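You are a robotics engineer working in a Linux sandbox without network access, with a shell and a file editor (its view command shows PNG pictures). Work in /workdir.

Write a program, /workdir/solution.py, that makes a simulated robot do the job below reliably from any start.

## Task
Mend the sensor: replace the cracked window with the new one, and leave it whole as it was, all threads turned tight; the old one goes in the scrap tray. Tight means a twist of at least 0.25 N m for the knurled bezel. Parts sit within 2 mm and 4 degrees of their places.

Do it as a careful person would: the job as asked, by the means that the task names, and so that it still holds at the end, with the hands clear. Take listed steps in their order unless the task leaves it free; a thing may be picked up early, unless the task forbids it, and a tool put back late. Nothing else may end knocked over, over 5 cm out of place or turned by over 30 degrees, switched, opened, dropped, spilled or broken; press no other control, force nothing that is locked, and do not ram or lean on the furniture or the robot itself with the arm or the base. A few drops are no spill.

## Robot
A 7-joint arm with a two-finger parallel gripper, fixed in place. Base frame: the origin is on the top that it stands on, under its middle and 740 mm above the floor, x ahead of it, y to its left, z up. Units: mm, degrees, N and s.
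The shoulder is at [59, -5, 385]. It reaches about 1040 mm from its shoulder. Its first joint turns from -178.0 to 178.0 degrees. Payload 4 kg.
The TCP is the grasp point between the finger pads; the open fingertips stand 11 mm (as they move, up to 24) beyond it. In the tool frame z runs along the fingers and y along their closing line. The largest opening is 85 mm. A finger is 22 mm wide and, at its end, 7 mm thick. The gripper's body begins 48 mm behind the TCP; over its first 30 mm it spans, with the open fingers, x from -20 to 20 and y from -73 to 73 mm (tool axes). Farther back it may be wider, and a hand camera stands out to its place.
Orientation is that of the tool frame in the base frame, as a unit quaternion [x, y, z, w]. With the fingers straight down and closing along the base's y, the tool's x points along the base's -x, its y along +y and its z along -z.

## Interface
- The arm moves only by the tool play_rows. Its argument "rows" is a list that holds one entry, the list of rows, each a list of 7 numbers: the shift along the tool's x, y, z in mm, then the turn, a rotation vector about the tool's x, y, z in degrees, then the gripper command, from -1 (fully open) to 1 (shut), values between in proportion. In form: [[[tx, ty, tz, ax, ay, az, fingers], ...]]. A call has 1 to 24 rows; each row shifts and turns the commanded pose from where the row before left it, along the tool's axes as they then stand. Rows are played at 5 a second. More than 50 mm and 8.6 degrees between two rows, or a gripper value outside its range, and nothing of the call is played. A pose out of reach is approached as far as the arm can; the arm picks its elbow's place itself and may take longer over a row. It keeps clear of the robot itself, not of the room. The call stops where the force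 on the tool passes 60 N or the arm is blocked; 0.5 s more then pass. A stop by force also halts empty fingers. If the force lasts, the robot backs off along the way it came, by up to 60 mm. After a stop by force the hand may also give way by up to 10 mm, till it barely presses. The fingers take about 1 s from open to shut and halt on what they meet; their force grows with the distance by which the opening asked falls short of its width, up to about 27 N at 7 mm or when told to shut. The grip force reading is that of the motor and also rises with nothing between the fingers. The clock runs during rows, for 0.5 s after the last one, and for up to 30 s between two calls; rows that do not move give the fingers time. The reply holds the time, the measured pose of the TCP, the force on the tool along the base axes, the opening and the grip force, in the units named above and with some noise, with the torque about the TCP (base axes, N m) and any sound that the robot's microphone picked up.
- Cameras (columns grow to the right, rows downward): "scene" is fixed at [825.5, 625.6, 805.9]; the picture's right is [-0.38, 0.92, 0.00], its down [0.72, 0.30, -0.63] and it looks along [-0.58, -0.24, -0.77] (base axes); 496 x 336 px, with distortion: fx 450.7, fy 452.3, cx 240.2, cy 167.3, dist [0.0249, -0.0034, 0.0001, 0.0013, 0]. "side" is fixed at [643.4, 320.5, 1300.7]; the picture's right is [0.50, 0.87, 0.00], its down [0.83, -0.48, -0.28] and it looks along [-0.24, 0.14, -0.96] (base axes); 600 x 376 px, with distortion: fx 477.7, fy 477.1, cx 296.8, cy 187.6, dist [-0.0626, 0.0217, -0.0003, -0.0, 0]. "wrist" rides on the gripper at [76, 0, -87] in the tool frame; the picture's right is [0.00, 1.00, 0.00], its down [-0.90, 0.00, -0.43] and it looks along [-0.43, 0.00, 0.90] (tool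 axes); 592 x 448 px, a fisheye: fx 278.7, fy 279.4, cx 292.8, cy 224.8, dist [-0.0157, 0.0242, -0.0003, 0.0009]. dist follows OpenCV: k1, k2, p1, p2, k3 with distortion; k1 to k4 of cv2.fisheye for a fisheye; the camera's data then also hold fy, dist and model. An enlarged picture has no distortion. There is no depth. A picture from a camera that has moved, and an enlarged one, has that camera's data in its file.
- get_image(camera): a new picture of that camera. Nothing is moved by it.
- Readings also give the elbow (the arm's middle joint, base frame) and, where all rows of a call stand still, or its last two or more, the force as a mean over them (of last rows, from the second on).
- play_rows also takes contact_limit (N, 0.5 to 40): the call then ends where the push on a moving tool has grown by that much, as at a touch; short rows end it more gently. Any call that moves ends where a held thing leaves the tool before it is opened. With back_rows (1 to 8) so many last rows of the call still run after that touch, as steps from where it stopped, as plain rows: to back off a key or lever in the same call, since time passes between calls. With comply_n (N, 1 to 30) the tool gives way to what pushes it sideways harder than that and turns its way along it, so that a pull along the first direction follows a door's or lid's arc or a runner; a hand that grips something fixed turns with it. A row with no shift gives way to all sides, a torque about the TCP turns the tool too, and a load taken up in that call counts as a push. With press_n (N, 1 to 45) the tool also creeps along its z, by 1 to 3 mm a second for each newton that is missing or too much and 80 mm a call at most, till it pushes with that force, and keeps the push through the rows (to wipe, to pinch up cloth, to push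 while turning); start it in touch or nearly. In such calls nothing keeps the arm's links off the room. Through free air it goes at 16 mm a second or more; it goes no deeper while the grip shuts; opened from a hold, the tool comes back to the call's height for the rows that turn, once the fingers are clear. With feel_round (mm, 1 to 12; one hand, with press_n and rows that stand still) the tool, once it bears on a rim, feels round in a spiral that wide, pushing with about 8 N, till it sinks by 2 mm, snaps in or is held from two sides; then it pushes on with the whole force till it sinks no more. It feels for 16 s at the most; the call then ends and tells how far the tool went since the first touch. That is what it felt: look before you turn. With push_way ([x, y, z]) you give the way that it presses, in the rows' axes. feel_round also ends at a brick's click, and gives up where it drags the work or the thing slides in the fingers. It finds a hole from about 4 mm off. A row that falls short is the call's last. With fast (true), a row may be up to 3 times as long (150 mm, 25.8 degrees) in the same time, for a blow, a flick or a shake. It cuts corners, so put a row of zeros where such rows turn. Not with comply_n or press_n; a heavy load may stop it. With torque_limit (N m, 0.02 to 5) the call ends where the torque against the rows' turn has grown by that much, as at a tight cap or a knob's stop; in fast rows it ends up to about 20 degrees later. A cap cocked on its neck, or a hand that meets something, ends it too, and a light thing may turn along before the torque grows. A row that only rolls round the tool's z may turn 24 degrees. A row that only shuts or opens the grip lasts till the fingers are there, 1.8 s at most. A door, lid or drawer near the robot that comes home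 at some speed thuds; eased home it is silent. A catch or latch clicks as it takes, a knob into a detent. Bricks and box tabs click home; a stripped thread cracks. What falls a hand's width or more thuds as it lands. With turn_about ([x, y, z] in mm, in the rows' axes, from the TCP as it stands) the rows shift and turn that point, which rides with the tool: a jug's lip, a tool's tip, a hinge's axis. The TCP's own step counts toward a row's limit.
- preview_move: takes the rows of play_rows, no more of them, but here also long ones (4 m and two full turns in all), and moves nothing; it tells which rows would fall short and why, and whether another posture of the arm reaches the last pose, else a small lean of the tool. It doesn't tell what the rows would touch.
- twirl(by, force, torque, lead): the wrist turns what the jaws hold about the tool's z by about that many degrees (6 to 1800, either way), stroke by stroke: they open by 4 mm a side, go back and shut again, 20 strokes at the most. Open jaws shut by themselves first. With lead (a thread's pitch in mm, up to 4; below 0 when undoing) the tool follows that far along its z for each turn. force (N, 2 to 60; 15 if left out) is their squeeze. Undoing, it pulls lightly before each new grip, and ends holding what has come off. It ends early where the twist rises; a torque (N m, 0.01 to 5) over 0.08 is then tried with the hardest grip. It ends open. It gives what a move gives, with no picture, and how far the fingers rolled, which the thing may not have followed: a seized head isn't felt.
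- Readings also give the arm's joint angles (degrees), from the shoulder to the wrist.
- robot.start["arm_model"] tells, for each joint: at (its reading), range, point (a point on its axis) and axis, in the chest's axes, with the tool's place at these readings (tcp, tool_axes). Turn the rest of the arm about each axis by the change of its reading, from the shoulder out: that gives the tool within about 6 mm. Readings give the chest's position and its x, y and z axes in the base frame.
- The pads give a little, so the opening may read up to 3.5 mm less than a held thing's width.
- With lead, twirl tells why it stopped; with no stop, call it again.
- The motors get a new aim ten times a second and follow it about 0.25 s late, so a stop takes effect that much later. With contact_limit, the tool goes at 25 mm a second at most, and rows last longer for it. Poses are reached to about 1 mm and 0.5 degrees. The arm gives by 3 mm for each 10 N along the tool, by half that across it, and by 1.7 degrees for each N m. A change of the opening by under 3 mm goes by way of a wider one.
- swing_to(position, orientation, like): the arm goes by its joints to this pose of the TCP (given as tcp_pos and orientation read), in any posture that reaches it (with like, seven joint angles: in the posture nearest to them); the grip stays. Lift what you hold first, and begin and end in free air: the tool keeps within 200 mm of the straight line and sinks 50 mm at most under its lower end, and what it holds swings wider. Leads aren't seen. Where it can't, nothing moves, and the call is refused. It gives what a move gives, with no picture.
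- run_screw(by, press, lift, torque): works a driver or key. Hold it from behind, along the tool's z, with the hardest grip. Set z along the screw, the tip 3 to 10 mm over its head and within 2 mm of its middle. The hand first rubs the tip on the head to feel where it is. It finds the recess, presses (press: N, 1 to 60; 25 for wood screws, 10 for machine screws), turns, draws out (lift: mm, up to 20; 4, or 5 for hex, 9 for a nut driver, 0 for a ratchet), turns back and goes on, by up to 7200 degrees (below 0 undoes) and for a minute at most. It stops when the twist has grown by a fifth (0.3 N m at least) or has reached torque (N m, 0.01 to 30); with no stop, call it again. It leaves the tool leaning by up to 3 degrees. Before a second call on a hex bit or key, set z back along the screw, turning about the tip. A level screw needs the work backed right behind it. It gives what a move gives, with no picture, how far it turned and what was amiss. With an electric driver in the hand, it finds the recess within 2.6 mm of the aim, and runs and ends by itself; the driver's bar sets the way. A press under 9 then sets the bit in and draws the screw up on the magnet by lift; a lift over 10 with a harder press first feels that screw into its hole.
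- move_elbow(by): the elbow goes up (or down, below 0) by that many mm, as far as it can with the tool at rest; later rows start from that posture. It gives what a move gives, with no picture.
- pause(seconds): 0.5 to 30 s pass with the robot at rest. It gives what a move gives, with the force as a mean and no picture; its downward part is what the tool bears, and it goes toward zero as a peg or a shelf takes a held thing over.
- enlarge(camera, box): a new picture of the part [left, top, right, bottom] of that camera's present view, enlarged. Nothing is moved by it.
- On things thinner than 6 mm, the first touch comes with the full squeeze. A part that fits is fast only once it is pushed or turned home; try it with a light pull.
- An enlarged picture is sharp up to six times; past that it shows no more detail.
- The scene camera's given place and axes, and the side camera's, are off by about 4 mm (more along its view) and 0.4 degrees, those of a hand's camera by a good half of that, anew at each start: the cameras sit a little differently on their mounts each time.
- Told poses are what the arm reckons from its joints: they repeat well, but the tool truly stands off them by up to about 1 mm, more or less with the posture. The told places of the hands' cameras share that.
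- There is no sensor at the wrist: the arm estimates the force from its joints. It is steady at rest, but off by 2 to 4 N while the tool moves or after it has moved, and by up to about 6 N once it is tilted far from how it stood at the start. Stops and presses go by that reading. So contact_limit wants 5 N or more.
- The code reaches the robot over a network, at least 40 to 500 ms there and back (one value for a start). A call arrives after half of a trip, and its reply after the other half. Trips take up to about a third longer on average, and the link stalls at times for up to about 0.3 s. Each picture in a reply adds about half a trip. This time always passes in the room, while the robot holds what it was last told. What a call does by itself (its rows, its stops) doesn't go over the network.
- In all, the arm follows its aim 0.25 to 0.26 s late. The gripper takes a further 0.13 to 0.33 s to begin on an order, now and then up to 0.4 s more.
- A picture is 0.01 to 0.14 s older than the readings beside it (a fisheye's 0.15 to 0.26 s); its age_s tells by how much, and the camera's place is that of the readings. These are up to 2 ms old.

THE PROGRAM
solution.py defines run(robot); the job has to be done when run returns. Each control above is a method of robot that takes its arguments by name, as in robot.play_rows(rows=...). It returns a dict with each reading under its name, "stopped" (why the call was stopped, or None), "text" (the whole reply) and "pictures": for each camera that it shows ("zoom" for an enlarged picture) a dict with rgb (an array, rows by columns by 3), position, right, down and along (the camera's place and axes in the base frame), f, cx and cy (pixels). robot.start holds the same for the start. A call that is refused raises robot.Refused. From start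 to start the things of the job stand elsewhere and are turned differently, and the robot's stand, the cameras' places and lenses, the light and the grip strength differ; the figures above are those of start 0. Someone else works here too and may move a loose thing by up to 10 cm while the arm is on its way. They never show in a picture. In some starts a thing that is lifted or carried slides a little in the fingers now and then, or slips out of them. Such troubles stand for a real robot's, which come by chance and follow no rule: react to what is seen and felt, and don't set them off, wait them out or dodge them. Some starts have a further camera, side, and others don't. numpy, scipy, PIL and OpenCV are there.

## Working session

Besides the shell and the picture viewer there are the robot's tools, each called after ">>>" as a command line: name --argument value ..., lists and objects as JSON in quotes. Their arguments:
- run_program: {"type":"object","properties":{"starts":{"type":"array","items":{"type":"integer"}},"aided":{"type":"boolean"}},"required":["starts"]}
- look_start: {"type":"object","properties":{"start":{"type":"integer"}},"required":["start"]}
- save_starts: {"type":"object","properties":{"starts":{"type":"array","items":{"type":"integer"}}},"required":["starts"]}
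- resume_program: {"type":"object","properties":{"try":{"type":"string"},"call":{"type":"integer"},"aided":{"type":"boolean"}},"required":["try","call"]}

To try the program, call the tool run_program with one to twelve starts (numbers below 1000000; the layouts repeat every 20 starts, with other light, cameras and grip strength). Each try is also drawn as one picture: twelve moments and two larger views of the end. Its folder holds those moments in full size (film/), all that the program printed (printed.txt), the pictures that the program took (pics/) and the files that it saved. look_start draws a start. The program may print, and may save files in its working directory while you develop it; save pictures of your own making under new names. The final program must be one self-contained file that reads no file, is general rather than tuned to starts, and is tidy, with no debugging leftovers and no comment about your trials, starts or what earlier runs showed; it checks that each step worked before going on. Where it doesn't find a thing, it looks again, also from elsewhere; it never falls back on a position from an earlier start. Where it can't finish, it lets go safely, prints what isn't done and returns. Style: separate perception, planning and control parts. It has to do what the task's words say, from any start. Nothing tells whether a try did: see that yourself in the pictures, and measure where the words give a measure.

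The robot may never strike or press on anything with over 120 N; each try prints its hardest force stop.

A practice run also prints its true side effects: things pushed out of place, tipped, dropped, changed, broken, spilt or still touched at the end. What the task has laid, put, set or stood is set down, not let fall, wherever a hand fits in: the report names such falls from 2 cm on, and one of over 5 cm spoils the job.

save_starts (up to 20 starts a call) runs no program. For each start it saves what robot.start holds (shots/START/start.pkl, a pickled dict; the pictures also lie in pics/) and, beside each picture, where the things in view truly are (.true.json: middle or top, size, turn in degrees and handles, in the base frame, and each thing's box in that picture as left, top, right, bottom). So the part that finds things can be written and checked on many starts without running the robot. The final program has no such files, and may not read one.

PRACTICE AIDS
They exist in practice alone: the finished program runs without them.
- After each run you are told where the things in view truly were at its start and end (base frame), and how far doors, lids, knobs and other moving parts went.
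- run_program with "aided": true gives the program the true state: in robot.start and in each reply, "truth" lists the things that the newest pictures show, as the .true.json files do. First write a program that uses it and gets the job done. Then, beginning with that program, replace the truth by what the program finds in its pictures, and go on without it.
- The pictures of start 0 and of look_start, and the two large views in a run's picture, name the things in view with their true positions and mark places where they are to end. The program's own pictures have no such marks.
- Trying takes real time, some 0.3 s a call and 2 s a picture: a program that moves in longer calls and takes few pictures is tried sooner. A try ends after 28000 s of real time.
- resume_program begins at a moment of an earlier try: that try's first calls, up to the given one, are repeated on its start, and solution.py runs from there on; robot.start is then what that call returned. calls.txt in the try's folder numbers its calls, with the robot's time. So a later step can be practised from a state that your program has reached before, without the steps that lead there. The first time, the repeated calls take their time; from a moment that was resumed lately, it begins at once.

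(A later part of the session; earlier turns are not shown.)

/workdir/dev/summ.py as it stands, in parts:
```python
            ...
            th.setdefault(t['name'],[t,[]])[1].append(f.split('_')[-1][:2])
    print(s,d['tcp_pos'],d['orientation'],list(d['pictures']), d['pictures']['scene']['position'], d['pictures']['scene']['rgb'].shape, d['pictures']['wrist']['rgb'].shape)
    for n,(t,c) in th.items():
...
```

View /workdir/dev/m_scene0.png

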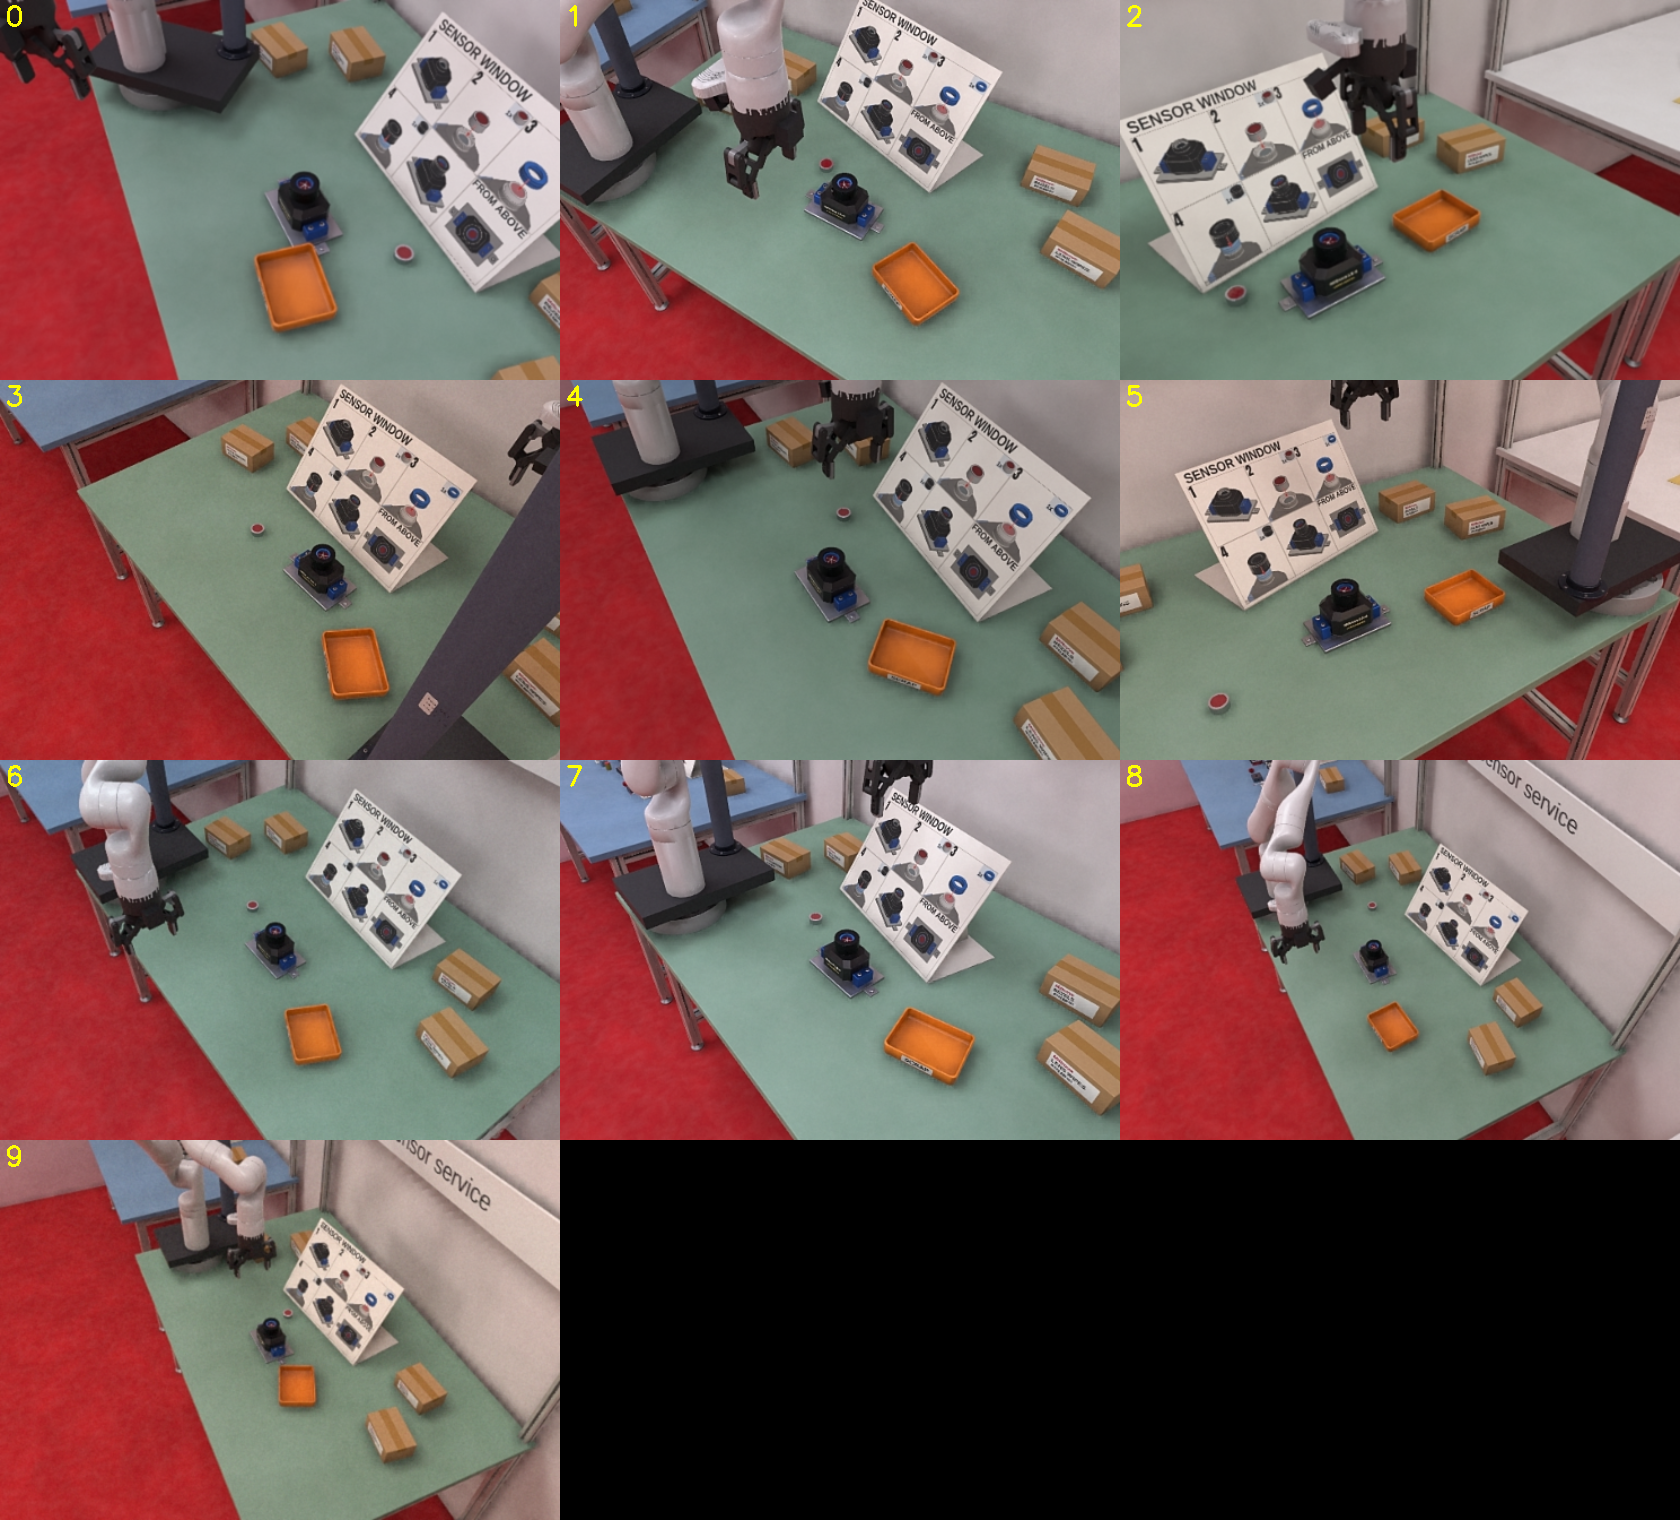

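View /workdir/dev/m_scene1.png

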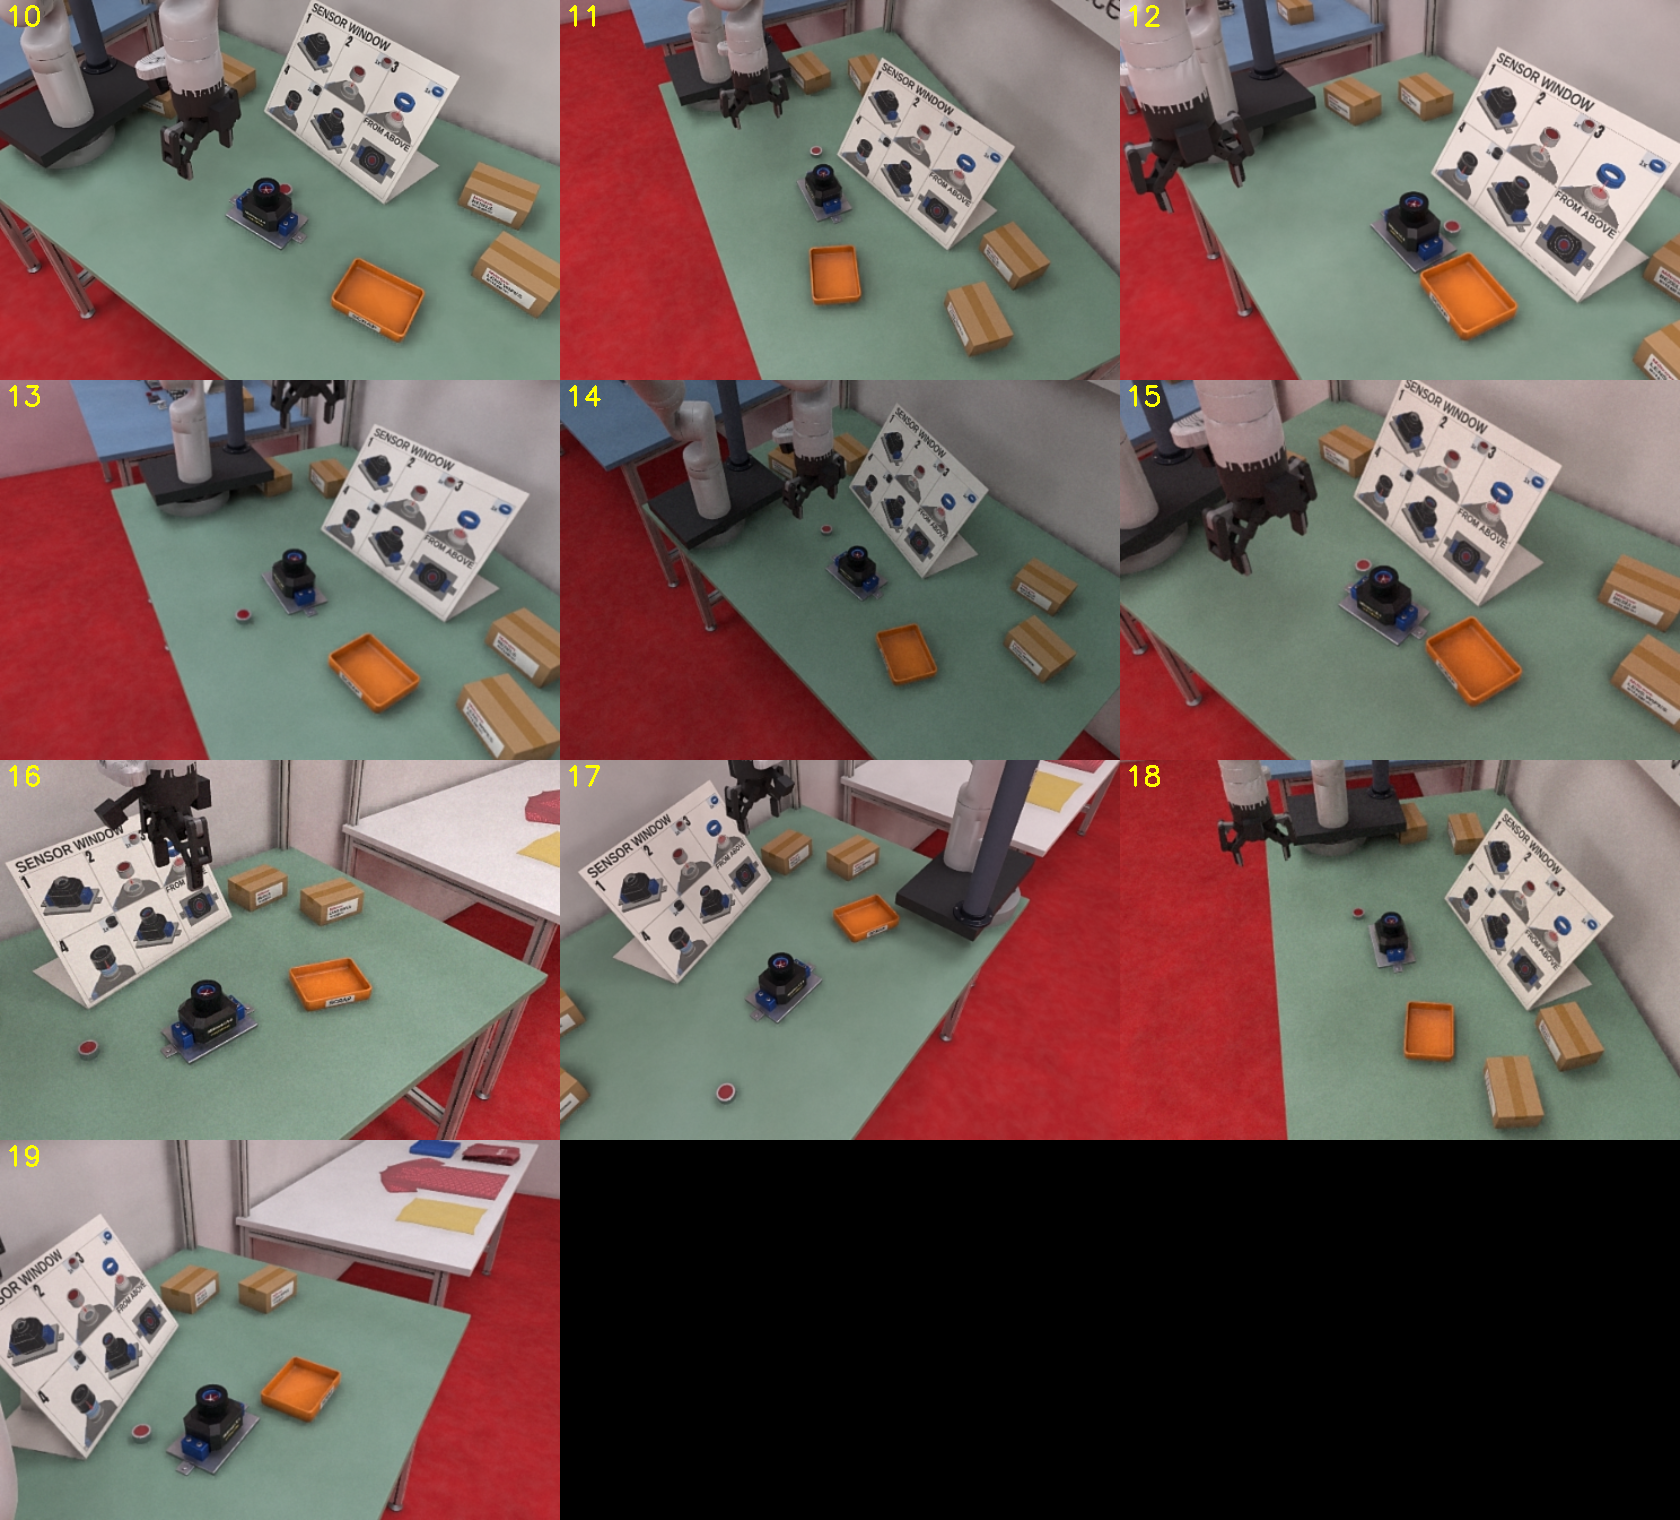

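View /workdir/dev/m_side0.png

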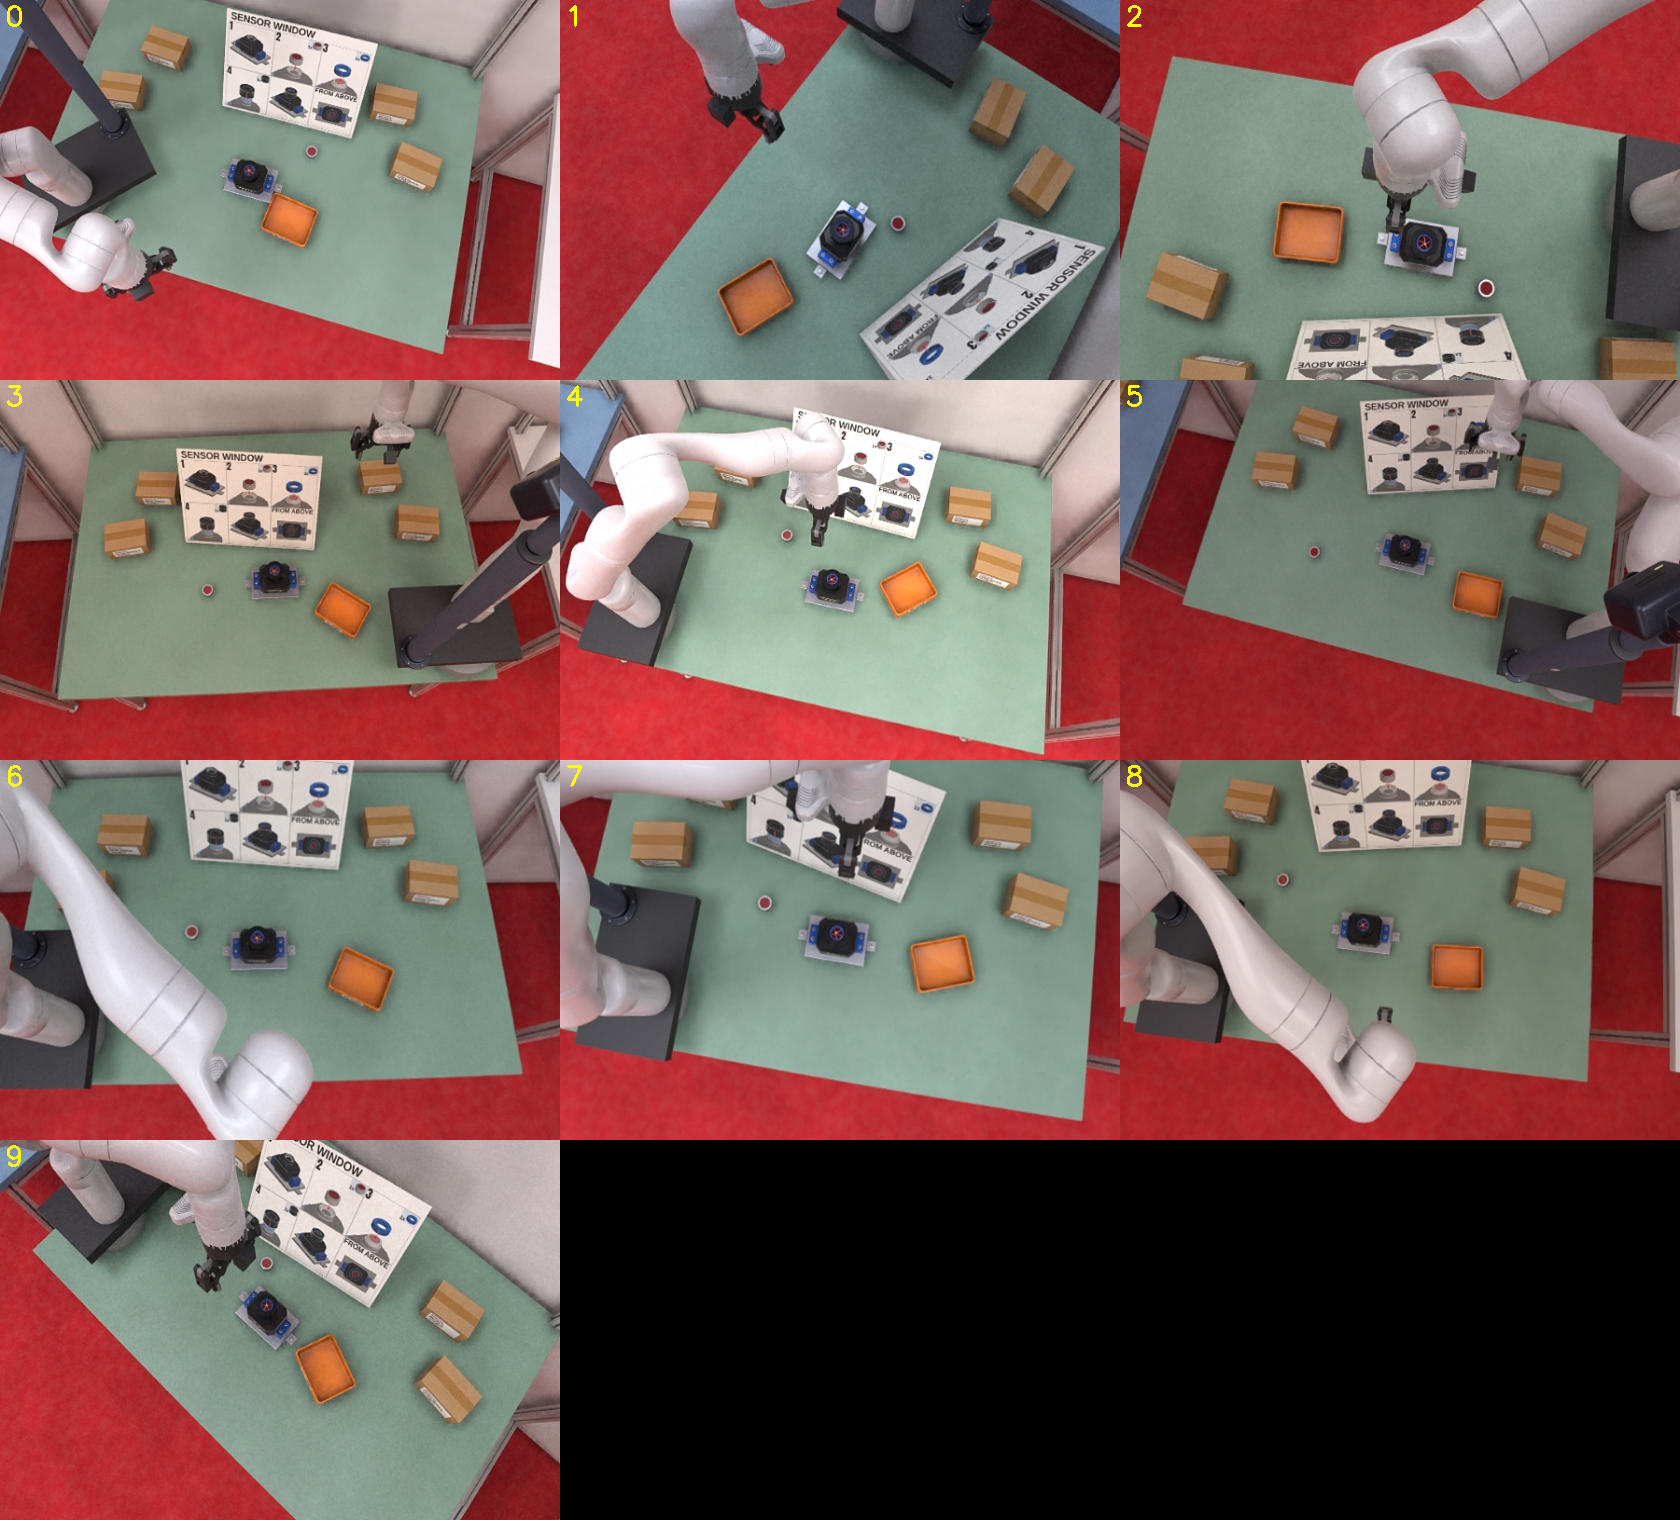

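```bash
cd /workdir; cat > dev/base.py <<'E'
import numpy as np, cv2, pickle
from scipy.spatial.transform import Rotation as Rot

def down(yaw):
    return Rot.from_euler('z',yaw,degrees=True)*Rot.from_quat([0,1,0,0])
def project(pic,P):
    P=np.atleast_2d(np.array(P,float))-pic['position']
    c=np.stack([P@pic['right'],P@pic['down'],P@pic['along']],1)
    K=np.array([[pic['f'],0,pic['cx']],[0,pic.get('fy',pic['f']),pic['cy']],[0,0,1.]])
    if pic.get('model')=='fisheye':
        return cv2.fisheye.projectPoints(c[None],np.zeros(3),np.zeros(3),K,np.array(pic['dist'],float))[0][0]
    return cv2.projectPoints(c,np.zeros(3),np.zeros(3),K,np.array(pic.get('dist',[0]*5),float))[0][:,0]
class A:
    def __init__(s,robot):
        s.r=robot; s.last=robot.start; s.g=-1
        s.sync()
    def sync(s):
        s.p=np.array(s.last['tcp_pos'],float); s.R=Rot.from_quat(s.last['orientation'])
    def show(s,tag=''):
        print('##',tag,'|',s.last['text'].replace('\n','; '))
    def move(s,p=None,R=None,g=None,step=40,ang=8,hold=0,**kw):
        p=s.p if p is None else np.array(p,float); R=s.R if R is None else R
        if g is not None: s.g=g
        rv=(s.R.inv()*R).as_rotvec(degrees=True)
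        n=int(max(1,np.ceil(np.linalg.norm(p-s.p)/step),np.ceil(np.linalg.norm(rv)/ang)))
        rows=[];Rc=s.R
        for i in range(n):
            rows.append([*map(float,Rc.inv().apply((p-s.p)/n)),*map(float,rv/n),float(s.g)])
            Rc=Rc*Rot.from_rotvec(rv/n,degrees=True)
        rows+=[[0,0,0,0,0,0,float(s.g)]]*hold
        for i in range(0,len(rows),24):
            s.last=s.r.play_rows(rows=[rows[i:i+24]],**kw)
            if s.last['stopped']:
                s.sync(); return s.last
        s.p=p;s.R=R
        return s.last
    def zoom(s,cam,P,half):
        pic=s.r.get_image(camera=cam)['pictures'][cam]
        u,v=project(pic,P)[0]
        h,w=pic['rgb'].shape[:2]
        z=s.r.enlarge(camera=cam,box=[max(0,int(u-half)),max(0,int(v-half)),min(w,int(u+half)),min(h,int(v+half))])
        print('zoom',z['text'].replace('\n','; '),{k:(v if k!='rgb' else v.shape) for k,v in z['pictures']['zoom'].items()})
        return z
E
cat dev/base.py > solution.py; cat >> solution.py <<'E'
def run(robot):
    print(robot.start['truth'])
    a=A(robot)
    a.zoom('scene',[499,378,133],130)
    a.zoom('scene',[500,140,60],45)
    a.move([500,140,200]); a.show('m'); print(a.last.keys(), a.last['pictures'].keys())
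    a.zoom('wrist',[500,140,90],60)
    a.move([500,140,130]); a.show('m')
    a.zoom('wrist',[500,140,90],80)
    a.move([500,140,200]);
    a.move([353,199,200]);
    a.move([353,199,60]); a.show('m')
    a.zoom('wrist',[353,199,8],60)
    a.move([353,199,250]);
    a.move([500,200,330],down(90)*Rot.from_euler('y',-20,degrees=True)); a.show('m')
    a.zoom('wrist',[499,378,133],200)
    for dx in (-130,0,130):
        for P in ([499+dx,400+dx*.2,180],[499+dx,330+dx*.2,70]):
            a.zoom('wrist',P,75)
E
```

```text
(no output)
```

>>> run_program --starts '[2]' --aided true

```text
start 2: the program ran to its end; ended at 22 s after 31 calls; force stops 0; side effects: none; picture: runs/002_start2/film.png
truly, at the start (base frame, mm): new window middle [353.0, 199.0, 8.0], turned 13.0 degrees; seal ring middle [500.0, 140.0, 88.0], turned 0.0 degrees; knurled bezel middle [500.0, 140.0, 83.0], turned 0.0 degrees; cracked window middle [500.0, 140.0, 80.0], turned 0.0 degrees; scrap tray inside top [743.0, 155.0, 4.0], turned 4.0 degrees; scrap tray middle [743.0, 155.0, 14.0], turned 4.0 degrees; service leaflet middle [499.0, 378.0, 133.0], turned 12.0 degrees
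truly, at the end (base frame, mm): new window middle [353.0, 199.0, 8.0], turned 13.0 degrees; seal ring middle [500.0, 140.0, 88.0], turned 0.0 degrees; knurled bezel middle [500.0, 140.0, 83.0], turned 0.0 degrees; cracked window middle [500.0, 140.0, 80.0], turned 0.0 degrees; scrap tray inside top [743.0, 155.0, 4.0], turned 4.0 degrees; service leaflet middle [499.0, 378.0, 133.0], turned 12.0 degrees; scrap tray middle [743.0, 155.0, 14.0], turned 4.0 degrees
oint angles: [-13.1, 90.6, -136.5, 96.7, 83.8, 117.6, 175.4]; elbow: [466.0, -110.9, 384.9]; out of reach, approached as far as the arm can: row 12 (row 12: joint 6, 7 at its end (1 is at the shoulder); short by 14.0 mm and 8.0 degrees); joints allow a turn about the tool's z of: [360.0, 0.0]; chest position: [0.1, -0.1, 384.7]; chest axes: [[1.0, 0.0, 0.0], [0.0, 1.0, 0.0], [0.0, 0.0, 1.0]]
zoom 0.90 times; it has an f, cx and cy of its own {'position': array([472.4, 101.8, 382.1]), 'right': array([-0.9888,  0.1468,  0.0245]), 'down': array([0.1225, 0.7093, 0.6943]), 'along': array([ 0.0846,  0.6896, -0.7193]), 'f': 251.5, 'cx': 283.8, 'cy': 253.7, 'age_s': 0.204, 'rgb': (592, 592, 3)}
zoom 3.00 times; it has an f, cx and cy of its own {'position': array([472.4, 101.8, 382.1]), 'right': array([-0.9888,  0.1469,  0.0246]), 'down': array([0.1226, 0.7092, 0.6944]), 'along': array([ 0.0846,  0.6896, -0.7192]), 'f': 835.0, 'cx': -106.7, 'cy': 170.6, 'age_s': 0.201, 'rgb': (592, 592, 3)}
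zoom 3.04 times; it has an f, cx and cy of its own {'position': array([472.4, 101.8, 382. ]), 'right': array([-0.9888,  0.1469,  0.0247]), 'down': array([0.1226, 0.7092, 0.6944]), 'along': array([ 0.0846,  0.6896, -0.7192]), 'f': 848.3, 'cx': -49.6, 'cy': 547.3, 'age_s': 0.223, 'rgb': (592, 592, 3)}
zoom 3.53 times; it has an f, cx and cy of its own {'position': array([472.4, 101.8, 382.1]), 'right': array([-0.9888,  0.1469,  0.0246]), 'down': array([0.1226, 0.7092, 0.6944]), 'along': array([ 0.0846,  0.6896, -0.7192]), 'f': 984.5, 'cx': 257.4, 'cy': 66.5, 'age_s': 0.22, 'rgb': (592, 592, 3)}
zoom 3.62 times; it has an f, cx and cy of its own {'position': array([472.4, 101.8, 382.1]), 'right': array([-0.9888,  0.1468,  0.0247]), 'down': array([0.1226, 0.7092, 0.6944]), 'along': array([ 0.0846,  0.6896, -0.7192]), 'f': 1009.4, 'cx': 299.3, 'cy': 448.6, 'age_s': 0.202, 'rgb': (592, 592, 3)}
zoom 3.12 times; it has an f, cx and cy of its own {'position': array([472.4, 101.8, 382.1]), 'right': array([-0.9888,  0.1469,  0.0246]), 'down': array([0.1226, 0.7092, 0.6944]), 'along': array([ 0.0846,  0.6896, -0.7192]), 'f': 870.2, 'cx': 600.7, 'cy': 0.8, 'age_s': 0.212, 'rgb': (592, 592, 3)}
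zoom 3.35 times; it has an f, cx and cy of its own {'position': array([472.4, 101.8, 382.1]), 'right': array([-0.9888,  0.1468,  0.0247]), 'down': array([0.1226, 0.7092, 0.6943]), 'along': array([ 0.0846,  0.6896, -0.7193]), 'f': 932.9, 'cx': 618.1, 'cy': 344.1, 'age_s': 0.201, 'rgb': (592, 592, 3)}
```

```bash
cd /workdir; ls runs/002_start2 runs/002_start2/pics; head -c 5000 runs/002_start2/printed.txt; cat runs/002_start2/calls.txt | cut -c1-200
```

```text
runs/002_start2:
calls.txt
film
film.png
pics
printed.txt
solution.py

runs/002_start2/pics:
000_scene.json
000_scene.png
000_side.json
000_side.png
000_wrist.json
000_wrist.png
001_scene.json
001_scene.png
002_zoom.json
002_zoom.png
003_scene.json
003_scene.png
004_zoom.json
004_zoom.png
006_wrist.json
006_wrist.png
007_zoom.json
007_zoom.png
009_wrist.json
009_wrist.png
010_zoom.json
010_zoom.png
015_wrist.json
015_wrist.png
016_zoom.json
016_zoom.png
020_wrist.json
020_wrist.png
021_zoom.json
021_zoom.png
022_wrist.json
022_wrist.png
023_zoom.json
023_zoom.png
025_wrist.json
025_wrist.png
026_zoom.json
026_zoom.png
027_wrist.json
027_wrist.png
028_zoom.json
028_zoom.png
029_wrist.json
029_wrist.png
030_zoom.json
030_zoom.png
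031_wrist.json
031_wrist.png
032_zoom.json
032_zoom.png
033_wrist.json
033_wrist.png
034_zoom.json
034_zoom.png
[{'name': 'new window', 'centre': [353.0, 199.0, 8.0], 'size': [34.0, 34.0, 16.0], 'yaw': 13.0, 'tilt': 0, 'foot_top_z': [0.0, 16.0]}, {'name': 'seal ring', 'centre': [500.0, 140.0, 88.0], 'size': [42.0, 42.0, 12.0], 'yaw': 0.0, 'tilt': 0, 'foot_top_z': [82.0, 94.0]}, {'name': 'knurled bezel', 'centre': [500.0, 140.0, 83.0], 'size': [54.0, 54.0, 29.0], 'yaw': 0.0, 'tilt': 0, 'foot_top_z': [69.0, 98.0]}, {'name': 'cracked window', 'centre': [500.0, 140.0, 80.0], 'size': [34.0, 34.0, 16.0], 'yaw': 0.0, 'tilt': 0, 'foot_top_z': [72.0, 88.0]}, {'name': 'scrap tray inside', 'top': [743.0, 155.0, 4.0], 'size': [128.0, 98.0], 'yaw': 4.0}, {'name': 'scrap tray', 'centre': [743.0, 155.0, 14.0], 'size': [140.0, 110.0, 28.0], 'yaw': 4.0, 'tilt': 0, 'foot_top_z': [0.0, 28.0]}, {'name': 'service leaflet', 'centre': [499.0, 378.0, 133.0], 'size': [420.0, 193.0, 265.0], 'yaw': 12.0, 'tilt': 0, 'foot_top_z': [0.0, 265.0]}]
zoom 1.28 times; it has an f, cx and cy of its own {'position': array([ 207.1, -426.4,  625.9]), 'right': array([ 0.8042, -0.5944,  0.    ]), 'down': array([-0.3306, -0.4472, -0.8311]), 'along': array([ 0.494 ,  0.6684, -0.5561]), 'f': 576.7, 'cx': 327.3, 'cy': 193.5, 'age_s': 0.082, 'rgb': (331, 496, 3)}
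zoom 3.69 times; it has an f, cx and cy of its own {'position': array([ 207.1, -426.4,  625.9]), 'right': array([ 0.8042, -0.5944,  0.    ]), 'down': array([-0.3306, -0.4472, -0.8311]), 'along': array([ 0.494 ,  0.6684, -0.5561]), 'f': 1663.9, 'cx': 451.5, 'cy': -72.4, 'age_s': 0.082, 'rgb': (331, 496, 3)}
## m | t: 2.9; tcp_pos: [500.1, 139.9, 199.8]; orientation: [0.0, 1.0, -0.001, 0.001]; ft_force: [-0.8, -0.3, -0.3]; torque: [0.29, -0.09, 0.16]; grip_width: 85.3; gripper_force: 0.1; joint angles: [-14.0, 46.8, -52.7, 99.1, 43.9, 57.1, 124.5]; elbow: [351.9, -80.9, 677.1]; joints allow a turn about the tool's z of: [360.0, -70.0]; chest position: [0.1, -0.1, 384.7]; chest axes: [[1.0, 0.0, 0.0], [0.0, 1.0, 0.0], [0.0, 0.0, 1.0]]
dict_keys(['stopped', 'text', 't', 'tcp_pos', 'orientation', 'ft_force', 'torque', 'grip_width', 'gripper_force', 'joint angles', 'elbow', "joints allow a turn about the tool's z of", 'chest position', 'chest axes', 'truth', 'pictures']) dict_keys([])
zoom 4.70 times; it has an f, cx and cy of its own {'position': array([423.2, 139.4, 287.4]), 'right': array([0.002, 1.   , 0.001]), 'down': array([ 0.9015, -0.0022,  0.4329]), 'along': array([ 4.329e-01, -1.000e-04, -9.015e-01]), 'f': 1311.1, 'cx': 294.9, 'cy': 405.2, 'age_s': 0.223, 'rgb': (592, 592, 3)}
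## m | t: 4.9; tcp_pos: [499.7, 140.1, 130.2]; orientation: [0.0, 1.0, 0.0, 0.0]; ft_force: [1.4, 0.3, -0.5]; torque: [0.14, 0.5, 0.01]; grip_width: 85.3; gripper_force: 0.1; joint angles: [-11.0, 52.8, -46.7, 101.9, 50.4, 48.8, 119.7]; elbow: [385.0, -69.9, 643.1]; joints allow a turn about the tool's z of: [360.0, -70.0]; chest position: [0.1, -0.1, 384.7]; chest axes: [[1.0, 0.0, 0.0], [0.0, 1.0, 0.0], [0.0, 0.0, 1.0]]
zoom 3.40 times; it has an f, cx and cy of its own {'position': array([422.5, 139.7, 217.5]), 'right': array([0.0017, 1.    , 0.001 ]), 'down': array([ 0.9016, -0.002 ,  0.4327]), 'along': array([ 4.327e-01,  2.000e-04, -9.016e-01]), 'f': 948.1, 'cx': 295.2, 'cy': 191.5, 'age_s': 0.205, 'rgb': (592, 592, 3)}
## m | t: 10.2; tcp_pos: [352.4, 198.9, 60.1]; orientation: [0.001, 1.0, 0.0, -0.001]; ft_force: [-0.4, -1.9, 0.7]; torque: [0.56, 0.09, 0.17]; grip_width: 85.3; gripper_force: 0.0; joint angles: [12.0, 51.1, -30.9, 123.7, 68.8, 25.3, 80.4]; elbow: [380.0, 62.0, 652.1]; joints allow a turn about the tool's z of: [360.0, -100.0]; chest position: [0.1, -0.1, 384.7]; chest axes: [[1.0, 0.0, 0.0], [0.0, 1.0, 0.0], [0.0, 0.0, 1.0]]
zoom 4.73 times; it has an f, cx and cy of its own {'position': array([275.9, 198.9, 148.2]), 'right': array([1.3e-03, 1.0e+00, 9.0e-04]), 'down': array([ 0.9016, -0.0015,  0.4325]), 'along': array([ 4.325e-01,  2.000e-04, -9.016e-01]), 'f': 1317.8, 'cx': 300.1, 'cy': 219.1, 'age_s': 0.228, 'rgb': (592, 592, 3)}
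## m | t: 16.4; tcp_pos: [486.7, 199.8, 322.8]; orientation: [-0.643, 0.748, 0.116, 0.114]; ft_force: [-0.6, -2.0, 0.8]; torque: [0.5, -0.04, 0.16]; grip_width: 85.3; gripper_force: 0.1; joint angles: [-13.1, 90.6, -136.5, 96.7, 83.8, 117.6, 175.4]; elbow: [466.0, -110.9, 384.9]; out of reach, approached as far as the arm can: row 12 (row 12: joint 6, 7 at its end (1 is at the shoulder); short by 14.0 mm and 8.0 degrees); joints allow a turn about the tool's z of: [360.0, 0.0]; chest position: [0.1, -0.1, 384.7]; chest axes: [[1.0, 0.0, 0.0], [0.0, 1.0, 0.0], [0.0, 0.0, 1.0]]
zoom 0.90 times; it has an f, cx and cy of its own {'position': array([472.4, 101.8, 382.1]), 'right': array([-0.9888,  0.1468,  0.0245]), 'down': array([0.1225, 0.7093, 0.6943]), 'along': array([ 0.0846,  0.6896, -0.7193]), 'f': 251.5, 'cx': 283.8, 'cy': 253.7, 'age_s': 0.204, 'rgb': (592, 592, 3)}
zoom 3.00 times; it has an f, cx and cy of its own {'position': array([472.4, 101.8, 382.1]), 'right': ar1 0.2 s get_image
2 0.6 s enlarge
3 0.9 s get_image
4 1.4 s enlarge
5 2.9 s play_rows
6 3.2 s get_image
7 3.6 s enlarge
8 4.9 s play_rows
9 5.3 s get_image
10 5.7 s enlarge
11 7.0 s play_rows
12 8.6 s play_rows
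13 10.2 s play_rows
14 10.4 s get_image
15 10.8 s enlarge
16 12.7 s play_rows
17 16.4 s play_rows
18 16.8 s get_image
19 17.2 s enlarge
20 17.6 s get_image
21 18.1 s enlarge
22 18.5 s get_image
23 18.8 s enlarge
24 19.3 s get_image
25 19.7 s enlarge
26 20.1 s get_image
27 20.5 s enlarge
28 20.9 s get_image
29 21.3 s enlarge
30 21.7 s get_image
31 22.1 s enlarge
```

```bash
cd /workdir; cat > dev/tile.py <<'E'
import sys,cv2,numpy as np
out=sys.argv[1]; cols=int(sys.argv[2]); S=int(sys.argv[3]); fs=sys.argv[4:]
ims=[]
for f in fs:
    im=cv2.imread(f); k=S/max(im.shape[:2]); im=cv2.resize(im,None,fx=k,fy=k,interpolation=cv2.INTER_AREA if k<1 else cv2.INTER_CUBIC)
    ims.append(im)
H=max(i.shape[0] for i in ims)
o=[]
for f,im in zip(fs,ims):
    c=np.zeros((H,S,3),np.uint8); c[:im.shape[0],:im.shape[1]]=im[:H,:S]
    p=f.split('/')
    cv2.putText(c,(p[1] if p[0]=='runs' else '')+' '+p[-1][:-4],(4,14),0,0.45,(0,255,255),1); o.append(c)
while len(o)%cols: o.append(o[0]*0)
cv2.imwrite(out,np.vstack([np.hstack(o[i:i+cols]) for i in range(0,len(o),cols)]))
E
P=runs/002_start2/pics; python3 dev/tile.py dev/t.png 3 592 $P/{004_zoom,007_zoom,010_zoom,016_zoom,006_wrist,009_wrist}.png;  python3 dev/tile.py dev/t2.png 3 592 $P/{023,028,032,026,030,034}_zoom.png
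```

```text
(no output)
```

View /workdir/dev/t.png

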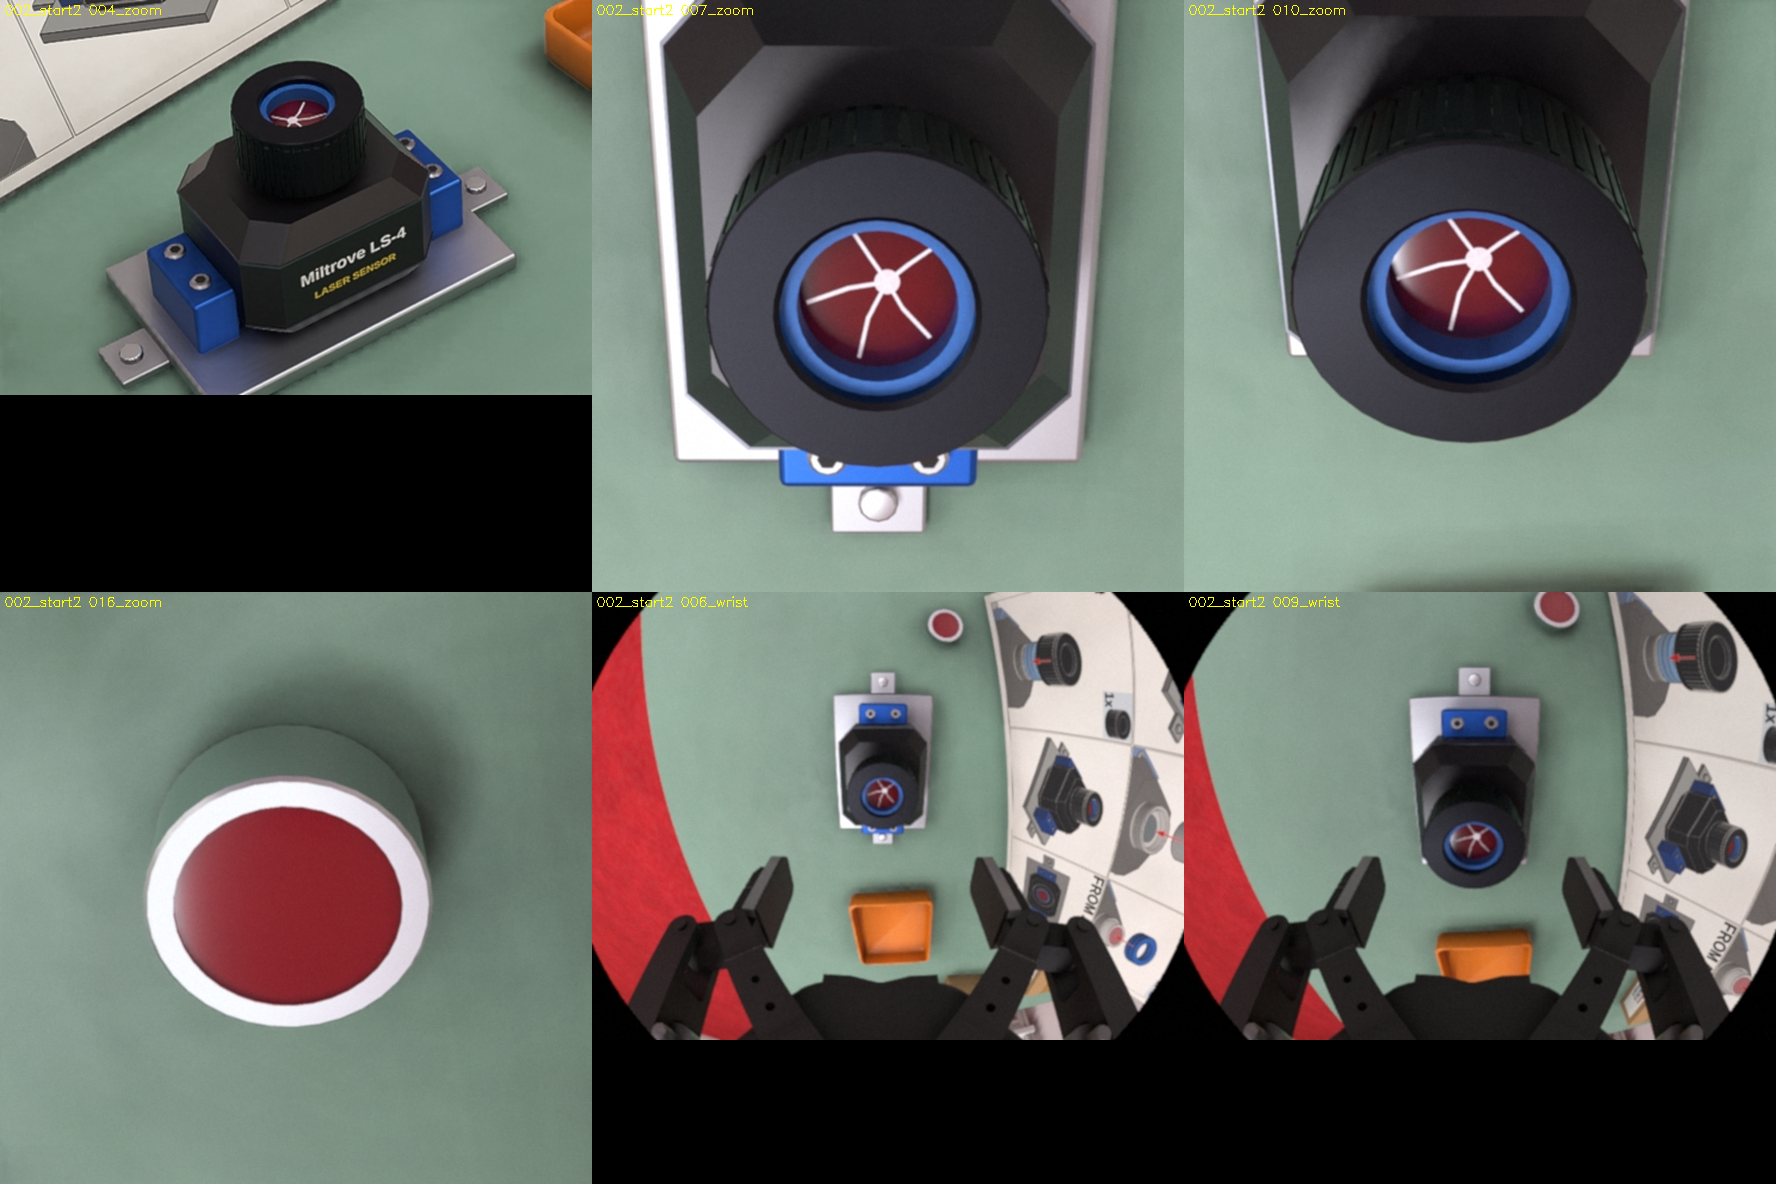

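View /workdir/dev/t2.png

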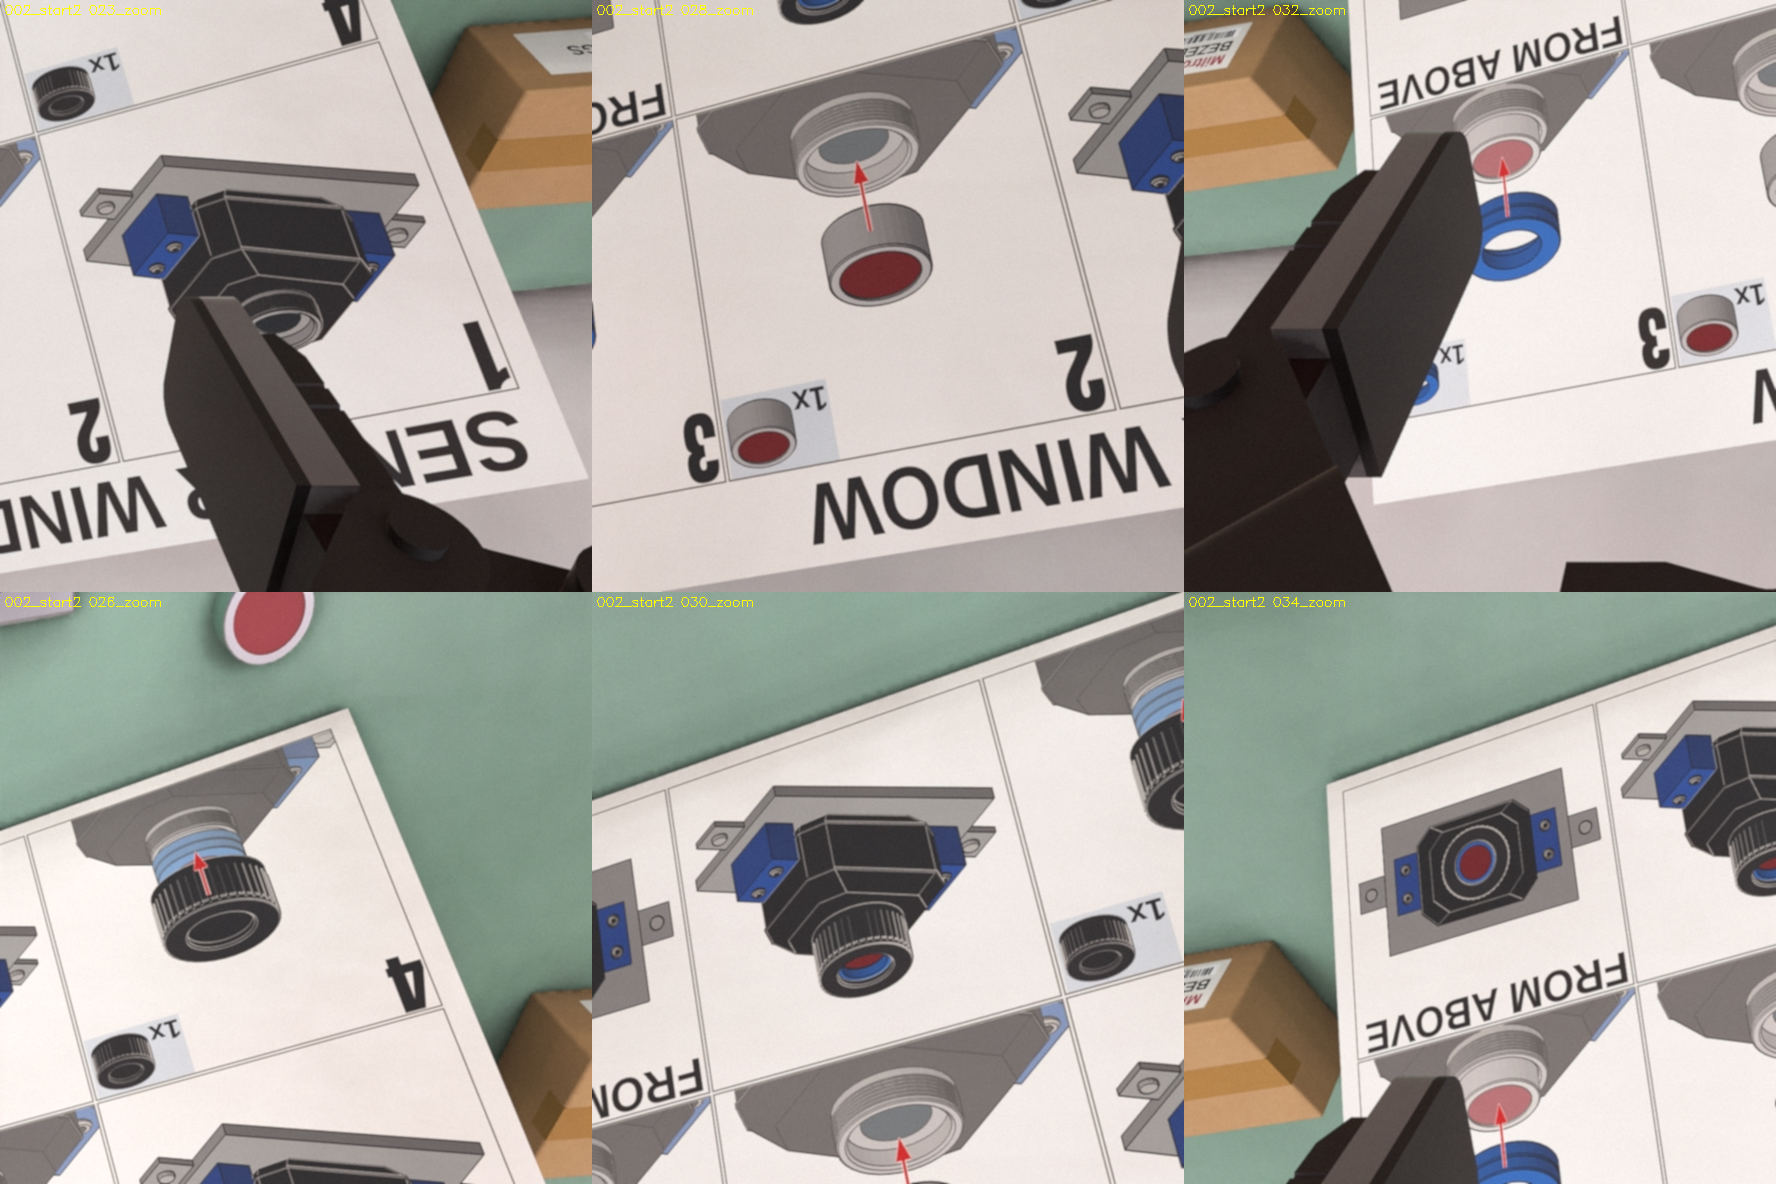

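```bash
cd /workdir; cat dev/base.py > solution.py; cat >> solution.py <<'E'
def T(r):
    for t in r.get('truth',[]):
        if t['name'] in ('new window','seal ring','knurled bezel','cracked window'): print('     ',t)
def run(robot):
    a=A(robot)
    a.move([500,140,280],down(0))
    a.move([500,140,180],down(-90)); a.show('m')
    a.zoom('scene',[500,140,250],90)
    a.move([500,140,95],step=20); a.show('m')
    T(a.zoom('scene',[500,140,100],40))
    a.move(g=1,hold=2); a.show('shut')
    T(a.zoom('scene',[500,140,100],30))
    T(a.zoom('wrist',[500,140,90],110))
    for i in range(6):
        a.last=robot.twirl(by=-180,force=30,torque=1.0,lead=-2); a.show('tw')
        T(a.zoom('scene',[500,140,100],30))
        if 'off' in a.last['text']: break
    a.sync()
    T(a.zoom('wrist',[500,140,90],110))
E
```

```text
(no output)
```

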